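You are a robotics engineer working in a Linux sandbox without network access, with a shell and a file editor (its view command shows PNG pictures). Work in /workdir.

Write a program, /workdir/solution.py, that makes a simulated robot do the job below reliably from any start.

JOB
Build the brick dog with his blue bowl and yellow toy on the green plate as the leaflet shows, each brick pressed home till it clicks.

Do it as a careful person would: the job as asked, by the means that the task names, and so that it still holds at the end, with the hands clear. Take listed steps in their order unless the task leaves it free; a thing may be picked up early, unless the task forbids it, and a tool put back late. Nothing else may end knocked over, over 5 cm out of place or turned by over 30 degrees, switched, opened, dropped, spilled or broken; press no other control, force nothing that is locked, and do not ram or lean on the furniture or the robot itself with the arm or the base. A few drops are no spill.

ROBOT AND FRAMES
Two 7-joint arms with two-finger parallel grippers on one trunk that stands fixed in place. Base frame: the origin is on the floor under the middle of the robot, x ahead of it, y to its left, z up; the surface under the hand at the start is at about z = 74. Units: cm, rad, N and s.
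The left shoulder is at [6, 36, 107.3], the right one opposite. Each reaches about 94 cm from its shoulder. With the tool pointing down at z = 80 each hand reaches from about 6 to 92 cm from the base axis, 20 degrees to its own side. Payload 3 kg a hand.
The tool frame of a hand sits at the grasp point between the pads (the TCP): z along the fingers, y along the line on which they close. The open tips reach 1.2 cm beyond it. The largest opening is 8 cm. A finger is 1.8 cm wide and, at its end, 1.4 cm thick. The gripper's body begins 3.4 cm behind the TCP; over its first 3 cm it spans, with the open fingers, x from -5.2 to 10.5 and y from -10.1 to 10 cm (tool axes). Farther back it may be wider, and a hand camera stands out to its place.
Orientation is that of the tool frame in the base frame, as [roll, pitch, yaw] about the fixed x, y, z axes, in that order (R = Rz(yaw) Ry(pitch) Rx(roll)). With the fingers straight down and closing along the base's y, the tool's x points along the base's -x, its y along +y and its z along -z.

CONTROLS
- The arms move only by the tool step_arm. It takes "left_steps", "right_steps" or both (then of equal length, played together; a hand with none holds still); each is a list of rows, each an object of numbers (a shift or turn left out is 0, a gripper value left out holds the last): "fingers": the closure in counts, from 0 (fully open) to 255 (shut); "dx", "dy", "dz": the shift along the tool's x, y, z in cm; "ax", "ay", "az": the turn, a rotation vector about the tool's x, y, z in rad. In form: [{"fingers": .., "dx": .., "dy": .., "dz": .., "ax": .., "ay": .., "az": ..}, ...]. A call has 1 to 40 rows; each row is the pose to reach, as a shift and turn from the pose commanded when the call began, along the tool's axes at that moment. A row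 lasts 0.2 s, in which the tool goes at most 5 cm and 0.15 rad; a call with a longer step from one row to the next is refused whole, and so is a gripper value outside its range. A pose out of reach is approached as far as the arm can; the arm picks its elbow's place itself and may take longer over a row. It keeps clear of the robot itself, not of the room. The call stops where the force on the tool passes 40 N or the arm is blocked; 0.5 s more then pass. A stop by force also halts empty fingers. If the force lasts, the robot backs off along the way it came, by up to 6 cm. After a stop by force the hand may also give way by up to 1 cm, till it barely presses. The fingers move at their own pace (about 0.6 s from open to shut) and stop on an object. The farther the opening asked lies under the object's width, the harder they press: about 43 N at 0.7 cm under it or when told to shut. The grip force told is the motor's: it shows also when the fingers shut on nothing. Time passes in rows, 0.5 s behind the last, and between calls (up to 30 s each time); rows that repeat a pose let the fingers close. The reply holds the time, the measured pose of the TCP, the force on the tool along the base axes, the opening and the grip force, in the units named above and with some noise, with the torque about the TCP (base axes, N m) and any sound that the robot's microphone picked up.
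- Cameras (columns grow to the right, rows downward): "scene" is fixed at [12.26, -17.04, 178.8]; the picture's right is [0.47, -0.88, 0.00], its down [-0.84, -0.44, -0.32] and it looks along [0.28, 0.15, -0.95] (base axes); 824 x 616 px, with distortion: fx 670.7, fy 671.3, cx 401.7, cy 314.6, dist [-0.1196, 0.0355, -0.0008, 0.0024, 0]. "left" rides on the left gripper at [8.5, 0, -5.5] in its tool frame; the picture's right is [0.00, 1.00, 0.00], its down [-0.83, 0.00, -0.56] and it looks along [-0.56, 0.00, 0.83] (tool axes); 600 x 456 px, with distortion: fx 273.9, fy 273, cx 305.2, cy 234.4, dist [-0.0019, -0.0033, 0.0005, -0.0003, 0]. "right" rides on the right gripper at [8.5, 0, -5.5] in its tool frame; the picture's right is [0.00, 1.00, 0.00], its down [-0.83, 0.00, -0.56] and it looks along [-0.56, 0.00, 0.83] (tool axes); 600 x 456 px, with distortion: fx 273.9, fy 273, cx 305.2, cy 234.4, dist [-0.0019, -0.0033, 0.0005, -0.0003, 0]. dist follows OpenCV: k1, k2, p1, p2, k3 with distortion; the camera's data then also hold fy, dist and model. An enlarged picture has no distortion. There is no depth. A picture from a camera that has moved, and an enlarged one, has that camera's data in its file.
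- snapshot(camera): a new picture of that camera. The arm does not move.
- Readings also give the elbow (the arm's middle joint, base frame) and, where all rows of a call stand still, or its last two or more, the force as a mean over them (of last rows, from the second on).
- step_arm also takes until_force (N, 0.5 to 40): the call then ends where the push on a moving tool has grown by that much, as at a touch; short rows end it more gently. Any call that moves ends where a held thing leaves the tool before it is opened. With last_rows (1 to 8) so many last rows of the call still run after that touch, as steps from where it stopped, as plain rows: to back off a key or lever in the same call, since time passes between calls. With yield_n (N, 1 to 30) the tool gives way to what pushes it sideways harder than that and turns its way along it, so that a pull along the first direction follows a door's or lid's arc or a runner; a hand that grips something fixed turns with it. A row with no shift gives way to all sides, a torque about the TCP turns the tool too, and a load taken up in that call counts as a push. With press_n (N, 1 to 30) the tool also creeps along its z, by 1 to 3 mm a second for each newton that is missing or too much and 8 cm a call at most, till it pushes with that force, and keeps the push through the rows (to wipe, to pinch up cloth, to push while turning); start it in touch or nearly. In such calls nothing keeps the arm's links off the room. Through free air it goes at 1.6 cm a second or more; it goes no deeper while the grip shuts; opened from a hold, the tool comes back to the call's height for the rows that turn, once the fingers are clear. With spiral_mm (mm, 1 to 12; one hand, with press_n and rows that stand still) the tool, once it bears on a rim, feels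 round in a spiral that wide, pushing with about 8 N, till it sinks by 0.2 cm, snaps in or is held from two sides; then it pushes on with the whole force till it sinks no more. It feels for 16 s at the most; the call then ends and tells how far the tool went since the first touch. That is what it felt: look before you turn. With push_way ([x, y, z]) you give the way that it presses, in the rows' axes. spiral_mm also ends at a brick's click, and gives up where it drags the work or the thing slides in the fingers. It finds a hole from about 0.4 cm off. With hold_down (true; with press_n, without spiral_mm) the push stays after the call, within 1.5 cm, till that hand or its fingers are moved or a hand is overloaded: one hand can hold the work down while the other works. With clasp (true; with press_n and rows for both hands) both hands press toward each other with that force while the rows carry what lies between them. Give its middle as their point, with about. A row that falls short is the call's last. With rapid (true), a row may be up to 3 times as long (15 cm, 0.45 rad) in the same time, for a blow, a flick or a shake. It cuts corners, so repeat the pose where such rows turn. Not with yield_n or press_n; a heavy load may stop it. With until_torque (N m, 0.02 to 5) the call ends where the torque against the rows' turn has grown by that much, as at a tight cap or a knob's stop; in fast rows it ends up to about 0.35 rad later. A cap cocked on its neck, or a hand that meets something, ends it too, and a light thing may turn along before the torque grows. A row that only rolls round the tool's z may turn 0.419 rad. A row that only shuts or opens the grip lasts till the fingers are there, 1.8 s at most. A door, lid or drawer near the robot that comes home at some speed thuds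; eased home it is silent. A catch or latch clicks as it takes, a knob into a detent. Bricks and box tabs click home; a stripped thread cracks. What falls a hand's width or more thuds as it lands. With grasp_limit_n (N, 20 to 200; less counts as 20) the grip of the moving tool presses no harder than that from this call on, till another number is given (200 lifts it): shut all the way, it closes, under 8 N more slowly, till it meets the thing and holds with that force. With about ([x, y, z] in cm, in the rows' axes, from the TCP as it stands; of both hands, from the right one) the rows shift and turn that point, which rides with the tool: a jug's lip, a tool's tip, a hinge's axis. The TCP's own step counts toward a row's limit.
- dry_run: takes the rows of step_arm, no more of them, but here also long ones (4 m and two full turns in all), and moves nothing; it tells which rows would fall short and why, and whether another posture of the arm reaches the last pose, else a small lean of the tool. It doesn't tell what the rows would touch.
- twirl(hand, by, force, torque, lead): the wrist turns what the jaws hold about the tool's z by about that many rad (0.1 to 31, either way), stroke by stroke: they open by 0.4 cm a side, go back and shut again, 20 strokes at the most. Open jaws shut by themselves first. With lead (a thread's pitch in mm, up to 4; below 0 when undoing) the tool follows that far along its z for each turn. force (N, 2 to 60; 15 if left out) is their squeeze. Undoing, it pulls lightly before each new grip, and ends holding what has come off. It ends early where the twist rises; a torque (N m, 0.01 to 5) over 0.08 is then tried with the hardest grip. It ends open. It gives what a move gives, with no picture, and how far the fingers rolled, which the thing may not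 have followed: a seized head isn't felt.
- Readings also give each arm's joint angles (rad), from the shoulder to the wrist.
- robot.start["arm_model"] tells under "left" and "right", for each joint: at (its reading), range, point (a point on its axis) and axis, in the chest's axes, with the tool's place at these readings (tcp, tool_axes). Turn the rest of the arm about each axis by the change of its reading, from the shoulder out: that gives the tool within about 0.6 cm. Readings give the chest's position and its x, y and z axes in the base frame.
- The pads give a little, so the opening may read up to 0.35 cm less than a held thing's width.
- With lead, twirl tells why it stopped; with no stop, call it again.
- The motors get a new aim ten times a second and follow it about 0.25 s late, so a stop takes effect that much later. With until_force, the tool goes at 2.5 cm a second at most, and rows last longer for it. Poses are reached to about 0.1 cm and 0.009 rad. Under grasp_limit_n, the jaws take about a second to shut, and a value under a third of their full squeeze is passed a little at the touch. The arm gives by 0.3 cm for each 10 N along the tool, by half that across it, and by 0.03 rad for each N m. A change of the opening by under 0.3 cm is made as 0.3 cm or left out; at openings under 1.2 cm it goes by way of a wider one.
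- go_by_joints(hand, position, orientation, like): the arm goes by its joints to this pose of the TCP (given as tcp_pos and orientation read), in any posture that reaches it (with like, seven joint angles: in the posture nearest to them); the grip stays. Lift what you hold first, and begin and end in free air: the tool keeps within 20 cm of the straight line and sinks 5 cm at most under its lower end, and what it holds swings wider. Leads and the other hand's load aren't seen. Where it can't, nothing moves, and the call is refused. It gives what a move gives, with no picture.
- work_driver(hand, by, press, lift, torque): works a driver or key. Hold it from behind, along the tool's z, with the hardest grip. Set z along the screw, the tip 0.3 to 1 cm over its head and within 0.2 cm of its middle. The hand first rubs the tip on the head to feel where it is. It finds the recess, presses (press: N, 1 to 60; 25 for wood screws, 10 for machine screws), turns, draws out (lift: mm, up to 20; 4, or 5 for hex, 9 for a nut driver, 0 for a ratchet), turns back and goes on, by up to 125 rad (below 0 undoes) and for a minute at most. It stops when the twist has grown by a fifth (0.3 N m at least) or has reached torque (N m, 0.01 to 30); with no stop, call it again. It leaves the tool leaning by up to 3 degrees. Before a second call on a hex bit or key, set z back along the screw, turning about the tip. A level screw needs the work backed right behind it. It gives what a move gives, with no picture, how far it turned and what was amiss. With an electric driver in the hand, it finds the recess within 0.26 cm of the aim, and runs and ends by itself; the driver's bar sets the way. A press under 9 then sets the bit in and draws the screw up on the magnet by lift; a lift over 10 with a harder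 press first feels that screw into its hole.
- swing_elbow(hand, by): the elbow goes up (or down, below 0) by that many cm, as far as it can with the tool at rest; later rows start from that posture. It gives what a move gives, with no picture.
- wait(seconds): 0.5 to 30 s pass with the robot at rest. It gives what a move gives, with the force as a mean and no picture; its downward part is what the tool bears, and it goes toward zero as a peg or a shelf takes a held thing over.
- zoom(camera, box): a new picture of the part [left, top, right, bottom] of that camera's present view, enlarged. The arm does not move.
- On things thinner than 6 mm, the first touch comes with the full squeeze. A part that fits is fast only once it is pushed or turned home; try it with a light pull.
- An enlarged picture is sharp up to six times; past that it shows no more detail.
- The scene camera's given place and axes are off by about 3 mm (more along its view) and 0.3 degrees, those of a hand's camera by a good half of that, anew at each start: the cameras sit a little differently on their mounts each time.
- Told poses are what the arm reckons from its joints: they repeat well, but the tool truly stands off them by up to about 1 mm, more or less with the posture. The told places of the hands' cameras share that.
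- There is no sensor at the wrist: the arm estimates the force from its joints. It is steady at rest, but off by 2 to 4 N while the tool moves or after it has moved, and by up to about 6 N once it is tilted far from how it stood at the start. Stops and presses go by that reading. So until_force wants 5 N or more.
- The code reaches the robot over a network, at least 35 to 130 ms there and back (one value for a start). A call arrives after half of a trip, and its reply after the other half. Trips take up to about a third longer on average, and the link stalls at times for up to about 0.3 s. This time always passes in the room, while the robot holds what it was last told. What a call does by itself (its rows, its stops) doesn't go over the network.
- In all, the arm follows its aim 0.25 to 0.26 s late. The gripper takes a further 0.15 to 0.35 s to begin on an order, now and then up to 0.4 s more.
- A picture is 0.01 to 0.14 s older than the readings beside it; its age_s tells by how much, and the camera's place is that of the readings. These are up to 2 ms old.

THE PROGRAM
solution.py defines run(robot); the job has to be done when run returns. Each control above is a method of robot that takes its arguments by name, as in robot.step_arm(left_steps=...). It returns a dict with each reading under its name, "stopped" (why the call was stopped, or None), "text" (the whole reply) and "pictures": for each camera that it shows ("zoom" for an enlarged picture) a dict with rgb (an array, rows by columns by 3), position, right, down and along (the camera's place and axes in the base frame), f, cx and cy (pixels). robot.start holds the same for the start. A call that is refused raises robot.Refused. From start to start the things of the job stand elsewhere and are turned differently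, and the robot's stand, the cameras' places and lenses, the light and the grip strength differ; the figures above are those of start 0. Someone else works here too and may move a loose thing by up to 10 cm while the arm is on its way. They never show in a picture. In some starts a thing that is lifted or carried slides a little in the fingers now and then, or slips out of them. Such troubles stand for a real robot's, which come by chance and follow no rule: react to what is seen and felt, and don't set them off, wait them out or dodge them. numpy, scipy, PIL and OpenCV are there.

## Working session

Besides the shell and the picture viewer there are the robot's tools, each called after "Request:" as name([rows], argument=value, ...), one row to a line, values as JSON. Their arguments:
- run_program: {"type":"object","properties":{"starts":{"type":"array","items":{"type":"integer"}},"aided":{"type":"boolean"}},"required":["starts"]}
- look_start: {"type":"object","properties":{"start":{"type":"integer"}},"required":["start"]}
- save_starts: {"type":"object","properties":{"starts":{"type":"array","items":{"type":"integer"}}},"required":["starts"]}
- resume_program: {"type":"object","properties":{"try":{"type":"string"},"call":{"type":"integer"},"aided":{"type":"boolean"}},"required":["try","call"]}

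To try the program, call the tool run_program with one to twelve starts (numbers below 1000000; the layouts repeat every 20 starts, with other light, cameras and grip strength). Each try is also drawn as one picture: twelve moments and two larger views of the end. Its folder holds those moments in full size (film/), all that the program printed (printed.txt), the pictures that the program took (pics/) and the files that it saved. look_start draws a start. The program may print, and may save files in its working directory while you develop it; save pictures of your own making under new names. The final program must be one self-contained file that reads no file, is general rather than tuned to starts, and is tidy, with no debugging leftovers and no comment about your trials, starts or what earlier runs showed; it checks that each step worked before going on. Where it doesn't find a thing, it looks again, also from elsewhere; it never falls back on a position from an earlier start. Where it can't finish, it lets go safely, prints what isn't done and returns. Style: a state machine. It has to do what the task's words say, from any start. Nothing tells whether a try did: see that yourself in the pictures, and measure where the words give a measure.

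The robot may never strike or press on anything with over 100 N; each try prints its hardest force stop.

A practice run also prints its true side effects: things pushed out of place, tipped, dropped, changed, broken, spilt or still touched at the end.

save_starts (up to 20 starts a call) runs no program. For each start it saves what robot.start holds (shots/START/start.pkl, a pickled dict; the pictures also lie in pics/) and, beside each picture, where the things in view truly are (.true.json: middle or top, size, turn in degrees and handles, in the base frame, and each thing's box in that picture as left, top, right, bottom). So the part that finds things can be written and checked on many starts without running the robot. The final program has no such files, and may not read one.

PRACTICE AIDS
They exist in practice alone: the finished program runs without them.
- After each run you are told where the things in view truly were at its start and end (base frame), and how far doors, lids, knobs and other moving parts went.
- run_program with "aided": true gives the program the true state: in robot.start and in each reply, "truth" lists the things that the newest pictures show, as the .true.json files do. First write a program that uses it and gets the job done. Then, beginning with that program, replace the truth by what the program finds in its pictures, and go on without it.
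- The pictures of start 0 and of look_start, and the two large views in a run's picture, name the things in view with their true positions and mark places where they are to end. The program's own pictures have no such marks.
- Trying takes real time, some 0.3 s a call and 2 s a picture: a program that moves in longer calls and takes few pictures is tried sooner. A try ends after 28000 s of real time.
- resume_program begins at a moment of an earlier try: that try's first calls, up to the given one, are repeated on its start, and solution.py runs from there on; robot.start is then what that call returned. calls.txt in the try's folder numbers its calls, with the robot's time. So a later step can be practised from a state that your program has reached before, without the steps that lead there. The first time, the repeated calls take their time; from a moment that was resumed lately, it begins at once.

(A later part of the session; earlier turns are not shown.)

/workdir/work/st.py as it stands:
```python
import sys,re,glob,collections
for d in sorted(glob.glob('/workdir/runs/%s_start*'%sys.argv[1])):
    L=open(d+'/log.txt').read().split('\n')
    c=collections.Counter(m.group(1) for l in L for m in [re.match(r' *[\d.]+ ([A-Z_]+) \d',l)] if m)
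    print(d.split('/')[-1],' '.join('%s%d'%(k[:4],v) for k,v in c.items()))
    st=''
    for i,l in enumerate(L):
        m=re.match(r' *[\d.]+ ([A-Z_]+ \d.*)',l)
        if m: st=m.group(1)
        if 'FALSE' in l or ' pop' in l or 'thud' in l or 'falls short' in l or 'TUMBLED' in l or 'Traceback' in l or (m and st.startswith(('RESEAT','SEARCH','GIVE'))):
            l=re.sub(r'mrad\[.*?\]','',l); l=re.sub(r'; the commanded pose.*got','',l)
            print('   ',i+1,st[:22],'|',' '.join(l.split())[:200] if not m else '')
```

Request:
run_program(starts=[40,41,42,43,44,45,47,51,52,53,56,57])

```text
start 40: the program ran to its end; ended at 647 s after 540 calls; force stops 0; side effects: none; picture: runs/033_start40/film.png
truly, at the start (base frame, cm): green base plate middle [41.6, -19.8, 74.5], turned 94.0 degrees; white two-by-two brick middle [30.9, -26.1, 75.2], turned 114.0 degrees; white two-by-two brick middle [56.5, 4.5, 75.2], turned -66.0 degrees; blue two-by-two brick middle [35.7, -35.5, 75.2], turned -54.0 degrees; yellow two-by-two brick middle [33.8, 7.5, 75.2], turned 35.0 degrees; brown two-by-eight building plate middle [30.3, -14.6, 74.5], turned -77.0 degrees; orange two-by-two building plate middle [46.5, 36.8, 74.5], turned -29.0 degrees; brown two-by-four brick middle [52.7, -41.0, 75.2], turned -22.0 degrees; white two-by-two brick middle [51.1, -16.7, 75.2], turned 38.0 degrees; brown two-by-two brick middle [51.8, 28.8, 75.2], turned -171.0 degrees; black two-by-two building plate middle [30.4, 38.4, 74.5], turned -2.0 degrees; red two-by-two building plate middle [69.3, -21.3, 74.5], turned -107.0 degrees; brown one-by-two brick middle [36.9, 15.8, 75.2], turned 15.0 degrees; beige two-by-three brick middle [55.3, 12.1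, 75.2], turned 47.0 degrees; white one-by-two building plate middle [63.8, -30.5, 74.5], turned 99.0 degrees; black one-by-two building plate middle [56.4, 21.2, 74.5], turned 36.0 degrees
truly, at the end (base frame, cm): green base plate middle [41.7, -19.6, 74.5], turned 96.0 degrees; white two-by-two brick middle [41.4, -16.4, 75.8], turned 96.0 degrees; white two-by-two brick middle [41.7, -19.6, 78.4], turned -84.0 degrees; blue two-by-two brick middle [37.7, -12.0, 75.8], turned 6.0 degrees; yellow two-by-two brick middle [44.1, -11.3, 75.8], turned 96.0 degrees; brown two-by-eight building plate middle [41.9, -21.2, 77.1], turned -84.0 degrees; orange two-by-two building plate middle [37.7, -12.0, 77.1], turned -174.0 degrees; brown two-by-four brick middle [42.2, -24.4, 78.4], turned 96.0 degrees; white two-by-two brick middle [42.3, -26.0, 75.8], turned 96.0 degrees; brown two-by-two brick middle [41.4, -16.4, 82.9], turned -174.0 degrees; black two-by-two building plate middle [42.0, -22.8, 79.7], turned -84.0 degrees; red two-by-two building plate middle [41.4, -16.4, 79.7], turned -84.0 degrees; brown one-by-two brick middle [42.4, -26.8, 80.3], turned -174.0 degrees; beige two-by-three brick middle [41.3, -15.6, 80.9], turned 96.0 degrees; white one-by-two building plate middle [42.4, -26.8, 81.6], turned 6.0 degrees; black one-by-two building plate middle [41.1, -14.1, 82.2], turned 6.0 degrees
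The dog, his bowl and his toy are built.

start 41: the program ran to its end; ended at 615 s after 503 calls; force stops 0; side effects: none; picture: runs/033_start41/film.png
truly, at the start (base frame, cm): green base plate middle [41.7, -22.4, 74.5], turned -161.0 degrees; white two-by-two brick middle [57.0, -34.9, 75.2], turned -19.0 degrees; white two-by-two brick middle [57.0, -45.5, 75.2], turned -112.0 degrees; blue two-by-two brick middle [60.6, -19.3, 75.2], turned -25.0 degrees; yellow two-by-two brick middle [38.7, 7.7, 75.2], turned -64.0 degrees; brown two-by-eight building plate middle [68.2, -41.1, 74.5], turned -115.0 degrees; orange two-by-two building plate middle [56.4, -2.6, 74.5], turned -121.0 degrees; brown two-by-four brick middle [39.6, -52.9, 75.2], turned 131.0 degrees; white two-by-two brick middle [42.9, -39.7, 75.2], turned -97.0 degrees; brown two-by-two brick middle [45.4, -7.9, 75.2], turned -151.0 degrees; black two-by-two building plate middle [35.5, -9.4, 74.5], turned -112.0 degrees; red two-by-two building plate middle [44.7, -64.5, 74.5], turned 42.0 degrees; brown one-by-two brick middle [42.1, 14.1, 75.2], turned 147.0 degrees; beige two-by-three brick middle [64.7, 17.5, 75.2], turned -32.0 degrees; white one-by-two building plate middle [49.5, -47.9, 74.5], turned 5.0 degrees; black one-by-two building plate middle [58.6, 8.9, 74.5], turned -78.0 degrees
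truly, at the end (base frame, cm): green base plate middle [41.6, -22.6, 74.5], turned -160.0 degrees; white two-by-two brick middle [44.6, -21.5, 75.8], turned 20.0 degrees; white two-by-two brick middle [41.6, -22.5, 78.4], turned -70.0 degrees; blue two-by-two brick middle [48.0, -16.8, 75.8], turned 20.0 degrees; yellow two-by-two brick middle [50.2, -22.9, 75.8], turned -70.0 degrees; brown two-by-eight building plate middle [40.1, -23.1, 77.1], turned -160.0 degrees; orange two-by-two building plate middle [48.0, -16.8, 77.1], turned -160.0 degrees; brown two-by-four brick middle [37.1, -24.2, 78.4], turned -160.0 degrees; white two-by-two brick middle [35.6, -24.7, 75.8], turned -70.0 degrees; brown two-by-two brick middle [44.6, -21.5, 78.4], turned -160.0 degrees; black two-by-two building plate middle [38.6, -23.6, 79.7], turned -160.0 degrees; red two-by-two building plate middle [44.6, -21.5, 79.7], turned 110.0 degrees; brown one-by-two brick middle [34.8, -25.0, 80.3], turned 110.0 degrees; beige two-by-three brick middle [45.3, -21.2, 80.9], turned 20.0 degrees; white one-by-two building plate middle [34.8, -25.0, 81.6], turned -70.0 degrees; black one-by-two building plate middle [46.8, -20.6, 82.2], turned -70.0 degrees
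The dog, his bowl and his toy are built.

start 42: the program ran to its end; ended at 633 s after 459 calls; force stops 0; side effects: none; picture: runs/033_start42/film.png
truly, at the start (base frame, cm): green base plate middle [45.3, -21.6, 74.5], turned -140.0 degrees; white two-by-two brick middle [46.5, -45.4, 75.2], turned 20.0 degrees; white two-by-two brick middle [32.5, -47.6, 75.2], turned -110.0 degrees; blue two-by-two brick middle [32.5, -56.4, 75.2], turned 82.0 degrees; yellow two-by-two brick middle [60.9, -5.6, 75.2], turned -146.0 degrees; brown two-by-eight building plate middle [66.9, -43.8, 74.5], turned -19.0 degrees; orange two-by-two building plate middle [37.1, 3.0, 74.5], turned 38.0 degrees; brown two-by-four brick middle [60.4, -25.8, 75.2], turned 71.0 degrees; white two-by-two brick middle [31.3, -17.0, 75.2], turned 11.0 degrees; brown two-by-two brick middle [52.5, 0.0, 75.2], turned -138.0 degrees; black two-by-two building plate middle [46.0, 6.4, 74.5], turned -147.0 degrees; red two-by-two building plate middle [33.8, -41.9, 74.5], turned -16.0 degrees; brown one-by-two brick middle [34.8, 23.6, 75.2], turned 57.0 degrees; beige two-by-three brick middle [38.8, 15.6, 75.2], turned 46.0 degrees; white one-by-two building plate middle [54.6, -44.2, 74.5], turned -157.0 degrees; black one-by-two building plate middle [39.6, 23.7, 74.5], turned 112.0 degrees
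truly, at the end (base frame, cm): green base plate middle [45.6, -21.5, 74.5], turned -138.0 degrees; white two-by-two brick middle [48.0, -19.4, 75.8], turned 42.0 degrees; white two-by-two brick middle [45.6, -21.5, 78.4], turned 42.0 degrees; blue two-by-two brick middle [49.5, -13.8, 75.8], turned 132.0 degrees; yellow two-by-two brick middle [53.7, -18.6, 75.8], turned -138.0 degrees; brown two-by-eight building plate middle [44.5, -22.6, 77.1], turned 42.0 degrees; orange two-by-two building plate middle [49.5, -13.8, 77.1], turned 42.0 degrees; brown two-by-four brick middle [42.1, -24.7, 78.4], turned 42.0 degrees; white two-by-two brick middle [40.9, -25.8, 75.8], turned 42.0 degrees; brown two-by-two brick middle [48.0, -19.4, 78.4], turned -138.0 degrees; black two-by-two building plate middle [43.3, -23.7, 79.7], turned -138.0 degrees; red two-by-two building plate middle [48.0, -19.4, 79.7], turned 42.0 degrees; brown one-by-two brick middle [40.3, -26.3, 80.3], turned -48.0 degrees; beige two-by-three brick middle [35.9, -54.0, 75.2], turned 0.0 degrees; white one-by-two building plate middle [54.6, -44.2, 74.5], turned -157.0 degrees; black one-by-two building plate middle [39.6, 23.7, 74.5], turned 112.0 degrees
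Not done, since it found no way there; nothing moved. Still to go on: beige 2x3 brick, white 1x2 plate, black 1x2 plate, brown 2x2 brick, black 1x2 brick.

start 43: the program ran to its end; ended at 679 s after 534 calls; force stops 0; side effects: none; picture: runs/033_start43/film.png
truly, at the start (base frame, cm): green base plate middle [46.5, -10.5, 74.5], turned -107.0 degrees; white two-by-two brick middle [61.4, -22.4, 75.2], turned 169.0 degrees; white two-by-two brick middle [42.2, -58.2, 75.2], turned 158.0 degrees; blue two-by-two brick middle [43.1, -38.9, 75.2], turned 113.0 degrees; yellow two-by-two brick middle [62.0, 17.5, 75.2], turned -173.0 degrees; brown two-by-eight building plate middle [43.4, -27.8, 74.5], turned -159.0 degrees; orange two-by-two building plate middle [43.6, 14.7, 74.5], turned 65.0 degrees; brown two-by-four brick middle [45.5, -49.0, 75.2], turned -170.0 degrees; white two-by-two brick middle [35.0, -4.4, 75.2], turned 159.0 degrees; brown two-by-two brick middle [33.1, 14.9, 75.2], turned 130.0 degrees; black two-by-two building plate middle [33.4, 7.0, 74.5], turned 34.0 degrees; red two-by-two building plate middle [72.1, -29.7, 74.5], turned 15.0 degrees; brown one-by-two brick middle [57.4, 3.0, 75.2], turned 35.0 degrees; beige two-by-three brick middle [52.0, 13.2, 75.2], turned -10.0 degrees; white one-by-two building plate middle [63.1, -31.4, 74.5], turned 151.0 degrees; black one-by-two building plate middle [39.4, 19.7, 74.5], turned -23.0 degrees
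truly, at the end (base frame, cm): green base plate middle [46.6, -11.1, 74.5], turned -106.0 degrees; white two-by-two brick middle [47.5, -8.0, 75.8], turned 164.0 degrees; white two-by-two brick middle [46.6, -11.1, 78.4], turned -106.0 degrees; blue two-by-two brick middle [45.8, -2.5, 75.8], turned 164.0 degrees; yellow two-by-two brick middle [51.9, -4.3, 75.8], turned 164.0 degrees; brown two-by-eight building plate middle [46.2, -12.6, 77.1], turned -106.0 degrees; orange two-by-two building plate middle [45.8, -2.5, 77.1], turned 74.0 degrees; brown two-by-four brick middle [45.3, -15.7, 78.4], turned -106.0 degrees; white two-by-two brick middle [44.8, -17.2, 75.8], turned 164.0 degrees; black two-by-two building plate middle [45.7, -14.2, 79.7], turned -16.0 degrees; red two-by-two building plate middle [47.5, -8.0, 79.7], turned 74.0 degrees; brown one-by-two brick middle [44.6, -18.0, 80.3], turned -16.0 degrees; beige two-by-three brick middle [47.7, -7.3, 80.9], turned -106.0 degrees; white one-by-two building plate middle [44.6, -18.0, 81.6], turned 164.0 degrees; black one-by-two building plate middle [48.2, -5.7, 82.2], turned -16.0 degrees; brown two-by-two brick middle [47.5, -8.0, 82.9], turned -16.0 degrees
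The dog, his bowl and his toy are built.

start 44: the program ran to its end; ended at 658 s after 517 calls; force stops 0; side effects: none; picture: runs/033_start44/film.png
truly, at the start (base frame, cm): green base plate middle [55.9, 2.9, 74.5], turned 87.0 degrees; white two-by-two brick middle [64.6, -23.7, 75.2], turned 33.0 degrees; white two-by-two brick middle [45.4, -4.3, 75.2], turned 23.0 degrees; blue two-by-two brick middle [56.6, -17.8, 75.2], turned -37.0 degrees; yellow two-by-two brick middle [70.1, 2.1, 75.2], turned 134.0 degrees; brown two-by-eight building plate middle [48.5, -31.1, 74.5], turned 95.0 degrees; orange two-by-two building plate middle [37.3, 16.6, 74.5], turned 118.0 degrees; brown two-by-four brick middle [38.8, -26.6, 75.2], turned -16.0 degrees; white two-by-two brick middle [57.4, -45.9, 75.2], turned 1.0 degrees; brown two-by-two brick middle [60.7, 35.3, 75.2], turned -151.0 degrees; black two-by-two building plate middle [45.5, 10.8, 74.5], turned 67.0 degrees; red two-by-two building plate middle [55.3, -39.8, 74.5], turned -69.0 degrees; brown one-by-two brick middle [43.5, 34.6, 75.2], turned -25.0 degrees; beige two-by-three brick middle [52.0, 28.4, 75.2], turned 70.0 degrees; white one-by-two building plate middle [49.0, -13.2, 74.5], turned -10.0 degrees; black one-by-two building plate middle [46.0, 41.2, 74.5], turned 76.0 degrees
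truly, at the end (base frame, cm): green base plate middle [55.7, 3.2, 74.5], turned 89.0 degrees; white two-by-two brick middle [55.7, 3.2, 78.4], turned 89.0 degrees; white two-by-two brick middle [55.7, 9.6, 75.8], turned -1.0 degrees; blue two-by-two brick middle [58.8, -4.8, 75.8], turned -1.0 degrees; yellow two-by-two brick middle [52.4, -4.8, 75.8], turned 89.0 degrees; brown two-by-eight building plate middle [55.7, 4.8, 77.1], turned 89.0 degrees; orange two-by-two building plate middle [58.8, -4.8, 77.1], turned 89.0 degrees; brown two-by-four brick middle [55.7, 8.0, 78.4], turned 89.0 degrees; white two-by-two brick middle [55.6, 0.0, 75.8], turned -1.0 degrees; brown two-by-two brick middle [55.6, 0.0, 78.4], turned 179.0 degrees; black two-by-two building plate middle [55.7, 6.4, 79.7], turned -1.0 degrees; red two-by-two building plate middle [55.6, 0.0, 79.6], turned -1.0 degrees; brown one-by-two brick middle [55.7, 10.4, 80.3], turned 179.0 degrees; beige two-by-three brick middle [55.6, -0.8, 80.9], turned 89.0 degrees; white one-by-two building plate middle [55.7, 10.4, 81.6], turned -1.0 degrees; black one-by-two building plate middle [55.6, -2.4, 82.2], turned -1.0 degrees
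The dog, his bowl and his toy are built.

start 45: the program ran to its end; ended at 629 s after 516 calls; force stops 0; side effects: none; picture: runs/033_start45/film.png
truly, at the start (base frame, cm): green base plate middle [49.5, -8.9, 74.5], turned -108.0 degrees; white two-by-two brick middle [55.6, -23.6, 75.2], turned 151.0 degrees; white two-by-two brick middle [67.9, -8.9, 75.2], turned -125.0 degrees; blue two-by-two brick middle [40.7, -24.5, 75.2], turned -126.0 degrees; yellow two-by-two brick middle [70.2, 21.5, 75.2], turned 41.0 degrees; brown two-by-eight building plate middle [58.3, -48.1, 74.5], turned -16.0 degrees; orange two-by-two building plate middle [35.8, 7.6, 74.5], turned -45.0 degrees; brown two-by-four brick middle [66.3, -26.7, 75.2], turned 163.0 degrees; white two-by-two brick middle [74.7, -36.1, 75.2], turned 114.0 degrees; brown two-by-two brick middle [46.7, 23.8, 75.2], turned 0.0 degrees; black two-by-two building plate middle [52.1, 6.2, 74.5], turned -151.0 degrees; red two-by-two building plate middle [52.9, -32.1, 74.5], turned -126.0 degrees; brown one-by-two brick middle [54.6, 22.5, 75.2], turned 95.0 degrees; beige two-by-three brick middle [53.5, 15.9, 75.2], turned 132.0 degrees; white one-by-two building plate middle [60.9, -7.8, 74.5], turned 112.0 degrees; black one-by-two building plate middle [62.9, 13.7, 74.5], turned 176.0 degrees
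truly, at the end (base frame, cm): green base plate middle [49.4, -9.1, 74.5], turned -107.0 degrees; white two-by-two brick middle [47.6, -15.3, 75.8], turned 163.0 degrees; white two-by-two brick middle [50.4, -6.1, 75.8], turned -107.0 degrees; blue two-by-two brick middle [48.7, -0.5, 75.8], turned -107.0 degrees; yellow two-by-two brick middle [54.8, -2.4, 75.8], turned 73.0 degrees; brown two-by-eight building plate middle [49.0, -10.7, 77.1], turned 73.0 degrees; orange two-by-two building plate middle [48.7, -0.5, 77.1], turned -17.0 degrees; brown two-by-four brick middle [48.1, -13.7, 78.4], turned -107.0 degrees; white two-by-two brick middle [49.4, -9.1, 78.4], turned 163.0 degrees; brown two-by-two brick middle [50.4, -6.1, 82.9], turned -17.0 degrees; black two-by-two building plate middle [48.5, -12.2, 79.7], turned -107.0 degrees; red two-by-two building plate middle [50.4, -6.1, 79.7], turned -107.0 degrees; brown one-by-two brick middle [47.3, -16.0, 80.3], turned -17.0 degrees; beige two-by-three brick middle [50.6, -5.3, 80.9], turned 73.0 degrees; white one-by-two building plate middle [47.3, -16.0, 81.6], turned -17.0 degrees; black one-by-two building plate middle [51.1, -3.8, 82.2], turned 163.0 degrees
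The dog, his bowl and his toy are built.

start 47: the program ran to its end; ended at 669 s after 540 calls; force stops 0; side effects: none; picture: runs/033_start47/film.png
truly, at the start (base frame, cm): green base plate middle [57.2, -7.6, 74.5], turned 6.0 degrees; white two-by-two brick middle [59.5, -28.7, 75.2], turned -163.0 degrees; white two-by-two brick middle [53.9, -40.4, 75.2], turned 153.0 degrees; blue two-by-two brick middle [76.0, -29.0, 75.2], turned -78.0 degrees; yellow two-by-two brick middle [67.2, -22.7, 75.2], turned -5.0 degrees; brown two-by-eight building plate middle [61.3, -54.5, 74.5], turned 161.0 degrees; orange two-by-two building plate middle [68.6, -17.2, 74.5], turned -128.0 degrees; brown two-by-four brick middle [49.1, -34.3, 75.2], turned -165.0 degrees; white two-by-two brick middle [47.0, -18.7, 75.2], turned -14.0 degrees; brown two-by-two brick middle [53.5, 19.9, 75.2], turned 15.0 degrees; black two-by-two building plate middle [70.2, 24.7, 74.5], turned 11.0 degrees; red two-by-two building plate middle [44.2, -46.8, 74.5], turned -76.0 degrees; brown one-by-two brick middle [55.8, 30.9, 75.2], turned -165.0 degrees; beige two-by-three brick middle [66.6, 2.9, 75.2], turned 56.0 degrees; white one-by-two building plate middle [60.0, -17.1, 74.5], turned -175.0 degrees; black one-by-two building plate middle [43.9, 6.9, 74.5], turned 89.0 degrees
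truly, at the end (base frame, cm): green base plate middle [57.3, -8.2, 74.5], turned 8.0 degrees; white two-by-two brick middle [57.3, -8.2, 78.4], turned -82.0 degrees; white two-by-two brick middle [60.5, -7.8, 75.8], turned -82.0 degrees; blue two-by-two brick middle [64.8, -4.0, 75.8], turned 8.0 degrees; yellow two-by-two brick middle [65.6, -10.3, 75.8], turned -82.0 degrees; brown two-by-eight building plate middle [55.7, -8.4, 77.1], turned -172.0 degrees; orange two-by-two building plate middle [64.8, -4.0, 77.1], turned -82.0 degrees; brown two-by-four brick middle [52.5, -8.8, 78.4], turned 8.0 degrees; white two-by-two brick middle [50.9, -9.0, 75.8], turned 98.0 degrees; brown two-by-two brick middle [60.5, -7.8, 78.4], turned -82.0 degrees; black two-by-two building plate middle [54.1, -8.6, 79.7], turned 8.0 degrees; red two-by-two building plate middle [60.5, -7.8, 79.7], turned -82.0 degrees; brown one-by-two brick middle [50.1, -9.1, 80.3], turned 97.0 degrees; beige two-by-three brick middle [61.3, -7.7, 80.9], turned 8.0 degrees; white one-by-two building plate middle [50.1, -9.1, 81.6], turned -83.0 degrees; black one-by-two building plate middle [62.8, -7.4, 82.2], turned -82.0 degrees
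The dog, his bowl and his toy are built.

start 51: the program ran to its end; ended at 652 s after 513 calls; force stops 0; side effects: none; picture: runs/033_start51/film.png
truly, at the start (base frame, cm): green base plate middle [41.9, -31.3, 74.5], turned -175.0 degrees; white two-by-two brick middle [51.0, -1.4, 75.2], turned -18.0 degrees; white two-by-two brick middle [27.8, -33.1, 75.2], turned -45.0 degrees; blue two-by-two brick middle [57.7, -33.1, 75.2], turned -35.0 degrees; yellow two-by-two brick middle [28.9, -0.4, 75.2], turned -51.0 degrees; brown two-by-eight building plate middle [41.8, -47.7, 74.5], turned 169.0 degrees; orange two-by-two building plate middle [35.7, 30.3, 74.5], turned -38.0 degrees; brown two-by-four brick middle [47.7, -18.0, 75.2], turned 162.0 degrees; white two-by-two brick middle [40.6, -3.3, 75.2], turned -120.0 degrees; brown two-by-two brick middle [58.4, -0.7, 75.2], turned -92.0 degrees; black two-by-two building plate middle [31.6, 6.1, 74.5], turned -171.0 degrees; red two-by-two building plate middle [54.8, -46.7, 74.5], turned -169.0 degrees; brown one-by-two brick middle [36.5, 16.7, 75.2], turned 96.0 degrees; beige two-by-three brick middle [46.3, 14.9, 75.2], turned -52.0 degrees; white one-by-two building plate middle [37.1, -19.5, 74.5], turned 169.0 degrees; black one-by-two building plate middle [41.0, 2.7, 74.5], turned 141.0 degrees
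truly, at the end (base frame, cm): green base plate middle [41.6, -31.6, 74.5], turned -174.0 degrees; white two-by-two brick middle [44.8, -31.2, 75.8], turned -84.0 degrees; white two-by-two brick middle [41.6, -31.6, 78.4], turned 96.0 degrees; blue two-by-two brick middle [49.2, -27.5, 75.8], turned 6.0 degrees; yellow two-by-two brick middle [49.9, -33.9, 75.8], turned -84.0 degrees; brown two-by-eight building plate middle [40.0, -31.8, 77.1], turned -174.0 degrees; orange two-by-two building plate middle [49.2, -27.5, 77.1], turned -84.0 degrees; brown two-by-four brick middle [36.8, -32.1, 78.4], turned -174.0 degrees; white two-by-two brick middle [35.2, -32.3, 75.8], turned -174.0 degrees; brown two-by-two brick middle [44.8, -31.2, 78.4], turned -84.0 degrees; black two-by-two building plate middle [38.4, -31.9, 79.7], turned 96.0 degrees; red two-by-two building plate middle [44.8, -31.2, 79.7], turned -174.0 degrees; brown one-by-two brick middle [34.4, -32.4, 80.3], turned 96.0 degrees; beige two-by-three brick middle [45.6, -31.2, 80.9], turned -174.0 degrees; white one-by-two building plate middle [34.4, -32.4, 81.6], turned 96.0 degrees; black one-by-two building plate middle [47.2, -31.0, 82.2], turned 96.0 degrees
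The dog, his bowl and his toy are built.

start 52: the program ran to its end; ended at 607 s after 487 calls; force stops 0; side effects: none; picture: runs/033_start52/film.png
truly, at the start (base frame, cm): green base plate middle [63.0, -24.4, 74.5], turned 170.0 degrees; white two-by-two brick middle [45.4, -26.0, 75.2], turned -83.0 degrees; white two-by-two brick middle [65.0, -34.4, 75.2], turned 170.0 degrees; blue two-by-two brick middle [56.5, -36.4, 75.2], turned -119.0 degrees; yellow two-by-two brick middle [46.7, 20.9, 75.2], turned 101.0 degrees; brown two-by-eight building plate middle [41.0, -38.4, 74.5], turned 33.0 degrees; orange two-by-two building plate middle [56.5, 4.7, 74.5], turned 140.0 degrees; brown two-by-four brick middle [47.3, -58.6, 75.2], turned -92.0 degrees; white two-by-two brick middle [38.2, -14.1, 75.2], turned -153.0 degrees; brown two-by-two brick middle [66.2, -10.6, 75.2], turned -34.0 degrees; black two-by-two building plate middle [50.6, 1.2, 74.5], turned 153.0 degrees; red two-by-two building plate middle [71.8, -52.8, 74.5], turned 178.0 degrees; brown one-by-two brick middle [57.5, -3.2, 75.2], turned -125.0 degrees; beige two-by-three brick middle [40.2, 9.6, 75.2], turned -163.0 degrees; white one-by-two building plate middle [45.4, -11.5, 74.5], turned -113.0 degrees; black one-by-two building plate middle [60.9, 15.6, 74.5], turned -123.0 degrees
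truly, at the end (base frame, cm): green base plate middle [62.9, -24.6, 74.5], turned 169.0 degrees; white two-by-two brick middle [59.7, -24.0, 75.8], turned -101.0 degrees; white two-by-two brick middle [69.2, -25.8, 75.8], turned 79.0 degrees; blue two-by-two brick middle [54.4, -26.2, 75.8], turned -11.0 degrees; yellow two-by-two brick middle [55.6, -20.0, 75.8], turned 169.0 degrees; brown two-by-eight building plate middle [64.4, -24.9, 77.1], turned -11.0 degrees; orange two-by-two building plate middle [54.4, -26.2, 77.1], turned -101.0 degrees; brown two-by-four brick middle [67.6, -25.5, 78.4], turned -11.0 degrees; white two-by-two brick middle [62.9, -24.6, 78.4], turned 169.0 degrees; brown two-by-two brick middle [59.7, -24.0, 78.4], turned -11.0 degrees; black two-by-two building plate middle [66.0, -25.2, 79.7], turned 79.0 degrees; red two-by-two building plate middle [59.7, -24.0, 79.7], turned 169.0 degrees; brown one-by-two brick middle [69.9, -25.9, 80.3], turned -101.0 degrees; beige two-by-three brick middle [58.9, -23.8, 80.9], turned 169.0 degrees; white one-by-two building plate middle [69.9, -25.9, 81.6], turned -101.0 degrees; black one-by-two building plate middle [57.4, -23.5, 82.2], turned 79.0 degrees
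The dog, his bowl and his toy are built.

start 53: the program ran to its end; ended at 788 s after 535 calls; force stops 0; side effects: none; picture: runs/033_start53/film.png
truly, at the start (base frame, cm): green base plate middle [46.2, -14.8, 74.5], turned -166.0 degrees; white two-by-two brick middle [65.2, -25.3, 75.2], turned -6.0 degrees; white two-by-two brick middle [37.7, -54.1, 75.2], turned -149.0 degrees; blue two-by-two brick middle [33.1, -37.8, 75.2], turned 173.0 degrees; yellow two-by-two brick middle [69.8, 4.1, 75.2], turned -70.0 degrees; brown two-by-eight building plate middle [54.4, -51.9, 74.5], turned -173.0 degrees; orange two-by-two building plate middle [44.2, -33.7, 74.5], turned -177.0 degrees; brown two-by-four brick middle [46.0, -43.7, 75.2], turned -46.0 degrees; white two-by-two brick middle [33.4, -26.8, 75.2], turned -59.0 degrees; brown two-by-two brick middle [61.1, 14.2, 75.2], turned -127.0 degrees; black two-by-two building plate middle [61.0, 1.0, 74.5], turned -3.0 degrees; red two-by-two building plate middle [35.4, -45.2, 74.5], turned 67.0 degrees; brown one-by-two brick middle [41.0, -1.5, 75.2], turned 43.0 degrees; beige two-by-three brick middle [49.2, 23.6, 75.2], turned 68.0 degrees; white one-by-two building plate middle [65.2, -34.8, 74.5], turned -176.0 degrees; black one-by-two building plate middle [39.7, 16.3, 74.5], turned 12.0 degrees
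truly, at the end (base frame, cm): green base plate middle [46.4, -14.6, 74.5], turned -165.0 degrees; white two-by-two brick middle [52.6, -12.9, 75.8], turned -75.0 degrees; white two-by-two brick middle [43.3, -15.5, 75.8], turned -75.0 degrees; blue two-by-two brick middle [39.5, -19.8, 75.8], turned 15.0 degrees; yellow two-by-two brick middle [37.9, -13.6, 75.8], turned -165.0 degrees; brown two-by-eight building plate middle [48.0, -14.2, 77.1], turned -165.0 degrees; orange two-by-two building plate middle [39.5, -19.8, 77.1], turned -165.0 degrees; brown two-by-four brick middle [51.1, -13.4, 78.4], turned 15.0 degrees; white two-by-two brick middle [46.4, -14.6, 78.4], turned 15.0 degrees; brown two-by-two brick middle [43.3, -15.5, 82.9], turned -75.0 degrees; black two-by-two building plate middle [49.5, -13.8, 79.7], turned 15.0 degrees; red two-by-two building plate middle [43.3, -15.5, 79.7], turned 105.0 degrees; brown one-by-two brick middle [53.4, -12.7, 80.3], turned -75.0 degrees; beige two-by-three brick middle [42.6, -15.7, 80.9], turned 15.0 degrees; white one-by-two building plate middle [53.4, -12.7, 81.6], turned 105.0 degrees; black one-by-two building plate middle [41.0, -16.1, 82.2], turned 105.0 degrees
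The dog, his bowl and his toy are built.

start 56: the program ran to its end; ended at 645 s after 514 calls; force stops 0; side effects: none; picture: runs/033_start56/film.png
truly, at the start (base frame, cm): green base plate middle [49.5, -18.6, 74.5], turned -25.0 degrees; white two-by-two brick middle [71.7, -33.6, 75.2], turned 149.0 degrees; white two-by-two brick middle [76.1, -41.1, 75.2], turned -148.0 degrees; blue two-by-two brick middle [54.5, -32.3, 75.2], turned -153.0 degrees; yellow two-by-two brick middle [68.0, -11.8, 75.2], turned 3.0 degrees; brown two-by-eight building plate middle [73.0, -21.0, 74.5], turned -148.0 degrees; orange two-by-two building plate middle [49.1, -0.5, 74.5], turned 150.0 degrees; brown two-by-four brick middle [44.4, -37.3, 75.2], turned 166.0 degrees; white two-by-two brick middle [47.3, -49.9, 75.2], turned 76.0 degrees; brown two-by-two brick middle [47.2, 30.7, 75.2], turned 85.0 degrees; black two-by-two building plate middle [53.2, 6.4, 74.5], turned -16.0 degrees; red two-by-two building plate middle [63.7, -41.2, 74.5], turned 11.0 degrees; brown one-by-two brick middle [55.7, 11.2, 75.2], turned -13.0 degrees; beige two-by-three brick middle [58.7, -2.9, 75.2], turned -1.0 degrees; white one-by-two building plate middle [72.3, -4.3, 74.5], turned 33.0 degrees; black one-by-two building plate middle [70.0, 15.1, 74.5], turned 28.0 degrees
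truly, at the end (base frame, cm): green base plate middle [49.3, -18.6, 74.5], turned -27.0 degrees; white two-by-two brick middle [55.0, -21.5, 75.8], turned 63.0 degrees; white two-by-two brick middle [49.3, -18.6, 78.4], turned -117.0 degrees; blue two-by-two brick middle [40.7, -17.8, 75.8], turned -27.0 degrees; yellow two-by-two brick middle [43.6, -12.1, 75.8], turned 63.0 degrees; brown two-by-eight building plate middle [50.7, -19.3, 77.1], turned 153.0 degrees; orange two-by-two building plate middle [40.7, -17.8, 77.1], turned 153.0 degrees; brown two-by-four brick middle [53.6, -20.8, 78.4], turned 153.0 degrees; white two-by-two brick middle [46.5, -17.1, 75.8], turned 153.0 degrees; brown two-by-two brick middle [46.5, -17.1, 82.9], turned 63.0 degrees; black two-by-two building plate middle [52.2, -20.0, 79.7], turned -117.0 degrees; red two-by-two building plate middle [46.5, -17.1, 79.7], turned 63.0 degrees; brown one-by-two brick middle [55.7, -21.9, 80.3], turned -117.0 degrees; beige two-by-three brick middle [45.8, -16.8, 80.9], turned -27.0 degrees; white one-by-two building plate middle [55.7, -21.9, 81.6], turned 63.0 degrees; black one-by-two building plate middle [44.3, -16.0, 82.2], turned -117.0 degrees
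The dog, his bowl and his toy are built.

start 57: the program ran to its end; ended at 806 s after 568 calls; force stops 0; side effects: none; picture: runs/033_start57/film.png
truly, at the start (base frame, cm): green base plate middle [41.4, -17.4, 74.5], turned -3.0 degrees; white two-by-two brick middle [39.1, -2.1, 75.2], turned -134.0 degrees; white two-by-two brick middle [27.9, -26.7, 75.2], turned -127.0 degrees; blue two-by-two brick middle [31.2, -39.4, 75.2], turned 40.0 degrees; yellow two-by-two brick middle [37.2, 34.5, 75.2], turned 34.0 degrees; brown two-by-eight building plate middle [44.0, -40.4, 74.5], turned 52.0 degrees; orange two-by-two building plate middle [55.6, 1.6, 74.5], turned 13.0 degrees; brown two-by-four brick middle [49.6, -1.7, 75.2], turned -99.0 degrees; white two-by-two brick middle [29.4, -0.7, 75.2], turned -145.0 degrees; brown two-by-two brick middle [48.0, 8.0, 75.2], turned 121.0 degrees; black two-by-two building plate middle [27.4, -7.7, 74.5], turned 163.0 degrees; red two-by-two building plate middle [49.4, -27.4, 74.5], turned -32.0 degrees; brown one-by-two brick middle [32.7, 4.8, 75.2], turned 134.0 degrees; beige two-by-three brick middle [46.4, 23.5, 75.2], turned -17.0 degrees; white one-by-two building plate middle [41.2, -29.0, 74.5], turned 64.0 degrees; black one-by-two building plate middle [44.2, 14.8, 74.5], turned 55.0 degrees
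truly, at the end (base frame, cm): green base plate middle [40.9, -17.3, 74.5], turned -3.0 degrees; white two-by-two brick middle [34.5, -17.0, 75.8], turned -4.0 degrees; white two-by-two brick middle [40.9, -17.3, 78.4], turned 177.0 degrees; blue two-by-two brick middle [49.1, -14.6, 75.8], turned 177.0 degrees; yellow two-by-two brick middle [48.7, -21.0, 75.8], turned -3.0 degrees; brown two-by-eight building plate middle [39.3, -17.2, 77.1], turned 177.0 degrees; orange two-by-two building plate middle [49.1, -14.6, 77.1], turned -3.0 degrees; brown two-by-four brick middle [36.1, -17.1, 78.4], turned -3.0 degrees; white two-by-two brick middle [44.1, -17.5, 75.8], turned 177.0 degrees; brown two-by-two brick middle [44.1, -17.5, 78.4], turned 87.0 degrees; black two-by-two building plate middle [37.7, -17.2, 79.7], turned 177.0 degrees; red two-by-two building plate middle [44.1, -17.5, 79.7], turned -93.0 degrees; brown one-by-two brick middle [33.7, -16.9, 80.3], turned -93.0 degrees; beige two-by-three brick middle [44.9, -17.6, 80.9], turned -3.0 degrees; white one-by-two building plate middle [33.7, -16.9, 81.6], turned -93.0 degrees; black one-by-two building plate middle [46.5, -17.7, 82.2], turned -93.0 degrees
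The dog, his bowl and his toy are built.
```

```bash
cd /workdir; cat work/lg.sh; tail -60 runs/033_start42/log.txt | grep -v -E "pic v|mount|model \[" | cut -c1-190; tail -5 runs/033_start42/calls.txt | cut -c1-400
```

```text
#!/bin/bash
# lg.sh run_start from,to [exclude]
sed -n "$2p" /workdir/runs/$1/log.txt | grep -v "${3:-mount\|found\|pic}" | sed 's/; the commanded pose.*got//; s/stopped in row/stop/; s/(the readings.*//; s/ rows ->//; s/err mm//; s/mrad//' | tr -s ' ' | cut -c1-${4:-135}
 555.0     found ('[45.61 -21.75 74.01 y41.6]', 'agree 0.97')
 555.0 ALIGN 11 brown 1x2 brick
 555.0     load mm[-0.3 -0.   0.1] mrad[0 0 0] sup 0.87 in hand [ 0.12 -0.    1.71]
 557.1     r 4 rows -> [ 40.31 -26.44  83.93] h42 err mm[-0.4  0.5  0. ] mrad[ 1 -5  0] F [-1.7, -0.6, 3.0] o 3.08 j0.9/0.1/-0.5    
 558.8     r 5 rows -> [ 40.31 -26.44  81.93] h42 err mm[-0.1  0.7  0.3] mrad[ 1 -3 -2] F [-0.4, -1.7, 1.7] o 3.08 j0.8/-0.3/-0.2    until
 558.8     load mm[-0.1 -0.   0.2] mrad[0 1 0] sup 0.86 in hand [ 0.13 -0.    1.69]
 558.8 PRESS 11 brown 1x2 brick
 560.5     r 3 rows -> [ 40.3  -26.4   81.58] h42 err mm[-0.1  0.3 -0.9] mrad[-2  3  2] F [0.6, -1.3, 2.0] o 3.08 j0.8/-0.3/-0.2    
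 561.8     r 3 rows -> [ 40.3  -26.4   81.13] h42 err mm[-0.4  0.1 -0.3] mrad[-2  3  2] F [0.0, -1.2, 7.1] o 3.08 j0.7/-0.4/-0.2    
 564.6     r 11 rows -> [ 40.3  -26.4   81.06] h42 err mm[-0.5  0.3 -0.2] mrad[-2  0  0] F [0.0, -0.6, 4.4] o 3.08 j0.7/-0.4/-0.1    
 565.9     r 3 rows -> [ 40.24 -26.42  80.81] h42 err mm[-1.3  0.1 -1.8] mrad[ 0 -2  0] F [0.8, -1.8, 9.2] o 3.08 j0.7/-0.5/-0.1    
 566.9     r 2 rows -> [ 40.24 -26.42  80.72] h42 err mm[-1.4 -0.  -1.8] mrad[ 0 -2  0] F [-0.5, -1.4, 13.6] o 3.08 j0.7/-0.5/-0.1 click   
 568.0     r 2 rows -> [ 40.3  -26.4   80.87] h42 err mm[-0.8  0.4 -0.3] mrad[-2  0  0] F [0.0, -0.5, 3.6] o 3.08 j0.7/-0.5/-0.1    
 569.0     r 1 rows -> [ 40.3  -26.4   80.87] h42 err mm[-0.8  0.4 -0.3] mrad[-2  0  0] F [-0.2, -0.7, 4.1] o 4.08 j0.7/-0.5/-0.1    
 570.5     r 4 rows -> [ 40.32 -26.37  87.88] h42 err mm[-0.1  0.3 -0.3] mrad[0 0 0] F [0.2, -1.9, 0.1] o 4.08 j1.0/0.5/-0.8    
 570.5 VERIFY 11 brown 1x2 brick
 570.5 PRINT 12 of 17: the brown 1x2 brick is home.
 570.5     found ('[45.66 -21.59 73.99 y41.9]', 'agree 0.95')
 570.5 CHOOSE 12 beige 2x3 brick
 570.5     plan right beige 2x3 brick cost 0.1 ready True cpu 0.0
 570.5 APPROACH 12 beige 2x3 brick
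 574.6     r 11 rows -> [ 36. -54. 108.] h-0 err mm[-0.2 -1.   0.8] mrad[ 0 -4  2] F [-0.5, -0.4, 1.9] o 4.08 j0.4/0.3/-0.8    
 579.9     r 20 rows -> [38.9  15.64 82.86] h46 err mm[-0.2  1.3 -0.8] mrad[-1 -2  0] F [-0.5, -0.7, 1.1] o 4.78 j2.4/0.7/-0.2    
 579.9     + beige 2x3 brick [38.77 15.51 73.94 y46.3] 0.93  
 579.9 GRASP 12 beige 2x3 brick
 585.9     r 20 rows -> [ 36. -54. 108.] h-0 err mm[-0.8 -0.5  1. ] mrad[-2  0 -4] F [-3.1, -1.0, 3.0] o 4.78 j0.4/0.2/-0.8    
 591.2     r 20 rows -> [38.77 15.51 81.86] h46 err mm[ 0.5  0.5 -0.9] mrad[ 2  5 -1] F [-0.4, -2.5, 0.8] o 4.78 j2.5/0.7/-0.2    
 592.6     r 3 rows -> [38.77 15.51 78.86] h46 err mm[-0.7 -0.1 -0.2] mrad[ 2  3 -1] F [0.3, -1.2, 1.9] o 4.78 j2.5/0.7/-0.3    
 594.6     r 7 rows -> [38.77 15.51 75.86] h46 err mm[-0.2 -0.3  0.2] mrad[ 0  3 -1] F [-0.9, -2.3, 2.6] o 4.78 j2.5/0.8/-0.3    until
 596.4     r 1 rows -> [38.78 15.51 75.85] h46 err mm[ 0.2 -0.3  0.2] mrad[-6 -2 -1] F [-0.5, -2.6, 2.2] o 3.06 j2.5/0.8/-0.3    
 597.8     r 4 rows -> [38.77 15.51 79.86] h46 err mm[ 0.2 -0.7 -0.5] mrad[-7 -1 -1] F [-1.1, -0.4, 0.4] o 3.06 j2.5/0.7/-0.3    
 597.8     load mm[-0.2 -0.  -0.6] mrad[-1  0  1] sup 0.91 in hand [ 0.02 -0.    1.92]
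 597.8 CARRY 12 beige 2x3 brick
 603.5     r 20 rows -> [ 36. -54. 108.] h-0 err mm[ 1.3 -0.7 -0.2] mrad[6 2 2] F [-0.9, 0.7, -0.7] o 3.06 j2.3/-0.8/0.1    
 603.5 GIVE_UP 12 beige 2x3 brick
 603.5 PRINT Not done, since it found no way there; nothing moved. Still to go on: beige 2x3 brick, white 1x2 plate, black 1x2 plate, brown 2x2 brick, black 1x2 brick.
 603.5 SET_DOWN 12 beige 2x3 brick
 603.5 SET_DOWN 12 beige 2x3 brick
 603.5 SET_DOWN 12 beige 2x3 brick
 621.3     r 76 rows -> [ 35.87 -54.07  74.  ] h-0 err mm[ -0.2   0.4 -20.2] mrad[0 0 1] F [-0.2, -0.2, 2.2] o 3.06 j1.1/-1.6/0.5  stopped in row 13 (right hand): the force on the tool chang
 622.5     r 1 rows -> [ 35.89 -54.03  76.02] h-0 err mm[0. 0. 0.] mrad[0 0 0] F [-0.3, -0.2, 1.9] o 4.06 j1.1/-1.6/0.5    
 623.8     r 3 rows -> [ 35.89 -54.03  83.02] h-0 err mm[0.5 0.4 0.8] mrad[-5  0 -1] F [-0.5, -0.8, 1.4] o 4.06 j1.4/-1.3/0.3    
 626.4     r 10 rows -> [ 36. -54. 108.] h-0 err mm[-0.5 -1.5 -0.5] mrad[-4  1  1] F [-0.1, -0.5, 1.3] o 4.06 j2.2/-0.8/0.1    
 626.4     UNWIND right [-0.206, -0.661, -0.302, 2.641, -0.202, 1.15, -0.363]
451 621.3 s step_arm
452 622.5 s step_arm
453 623.8 s step_arm
454 626.4 s step_arm
455 632.8 s go_by_joints
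```

```bash
cd /workdir/work && python st.py 033 2>&1 | cut -c1-260 | head -70
```

```text
033_start40 SURV1 CALI1 TAKE1 CHOO20 APPR19 GRAS19 CARR19 ALIG17 PRES18 RESE1 VERI17 PRIN17 SET_2 FINI1
    131 RESEAT 0 white 2x2 bri | 
033_start41 SURV1 CALI1 TAKE1 CHOO19 APPR19 GRAS18 CARR17 ALIG17 PRES17 VERI17 PRIN17 FINI1
033_start42 SURV1 CALI1 TAKE1 CHOO16 APPR17 GRAS16 CARR15 ALIG12 PRES12 VERI12 PRIN12 SET_12 GIVE1
    524 GRASP 7 white 2x2 bric | 371.0 dry run: falls short
    797 GIVE_UP 12 beige 2x3 b | 
    802 SET_DOWN 12 beige 2x3  | 621.3 r 76 rows -> [ 35.87 -54.07 74. ] h-0 err mm[ -0.2 0.4 -20.2] F [-0.2, -0.2, 2.2] o 3.06 j1.1/-1.6/0.5 stopped in row 13 (right hand): the force on the tool changed by as much as was asked FALSE
033_start43 SURV2 CALI1 TAKE2 CHOO20 APPR19 GRAS19 CARR20 ALIG17 PRES17 VERI17 PRIN17 SET_2 FINI1
033_start44 SURV1 CALI1 TAKE1 CHOO22 APPR21 GRAS20 CARR19 ALIG17 PRES17 VERI17 PRIN17 RECO1 SEAR1 SET_1 FINI1
    215 SEARCH 2 yellow 2x2 br | 
033_start45 SURV1 CALI1 TAKE1 CHOO19 APPR20 GRAS19 CARR18 ALIG17 PRES17 VERI17 PRIN17 SET_1 FINI1
    342 GRASP 5 brown 2x8 plat | 235.7 r 7 rows -> [ 58.37 -48.08 75.34] h-16 err mm[-0.3 0.2 -9.5] F [0.5, -1.6, 1.6] o 4.78 j-0.0/0.0/0.0 stopped in row 7 (right hand): the force on the tool changed by as much as was asked FALSE un
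033_start47 SURV1 CALI1 TAKE1 CHOO25 APPR21 GRAS20 CARR18 ALIG17 PRES17 VERI17 PRIN17 SEAR4 RECO1 SCAN1 SET_1 FINI1
    259 SEARCH 3 blue 2x2 bric | 
    269 SEARCH 3 blue 2x2 bric | 
    415 SEARCH 6 brown 2x4 bri | 
    550 SCAN 8 brown 2x2 brick | 352.3 + brown 2x2 brick [53.37 -0.99 78.12 y4.8] 0.59 TUMBLED up[-0.06 0.2 -0.98]
    890 SEARCH 15 brown 2x2 br | 
033_start51 SURV1 CALI1 TAKE1 CHOO19 APPR18 GRAS18 CARR18 ALIG17 PRES17 VERI17 PRIN17 SET_1 FINI1
033_start52 SURV1 CALI1 TAKE1 CHOO19 APPR18 GRAS17 CARR17 ALIG17 PRES17 VERI17 PRIN17 RECO1 FINI1
033_start53 SURV1 CALI1 TAKE1 CHOO18 APPR17 GRAS17 CARR17 ALIG17 PRES17 VERI17 PRIN17 RESE1 FIRM1 FINI1
    532 RESEAT 8 brown 2x2 bri | 
033_start56 SURV1 CALI1 TAKE1 CHOO19 APPR18 GRAS18 CARR18 ALIG17 PRES18 VERI17 PRIN17 RESE1 RECO1 FINI1
    233 RESEAT 2 yellow 2x2 br | 
033_start57 SURV1 CALI1 TAKE1 CHOO20 APPR21 GRAS19 CARR19 ALIG17 PRES17 VERI17 PRIN17 SET_2 FINI1
```

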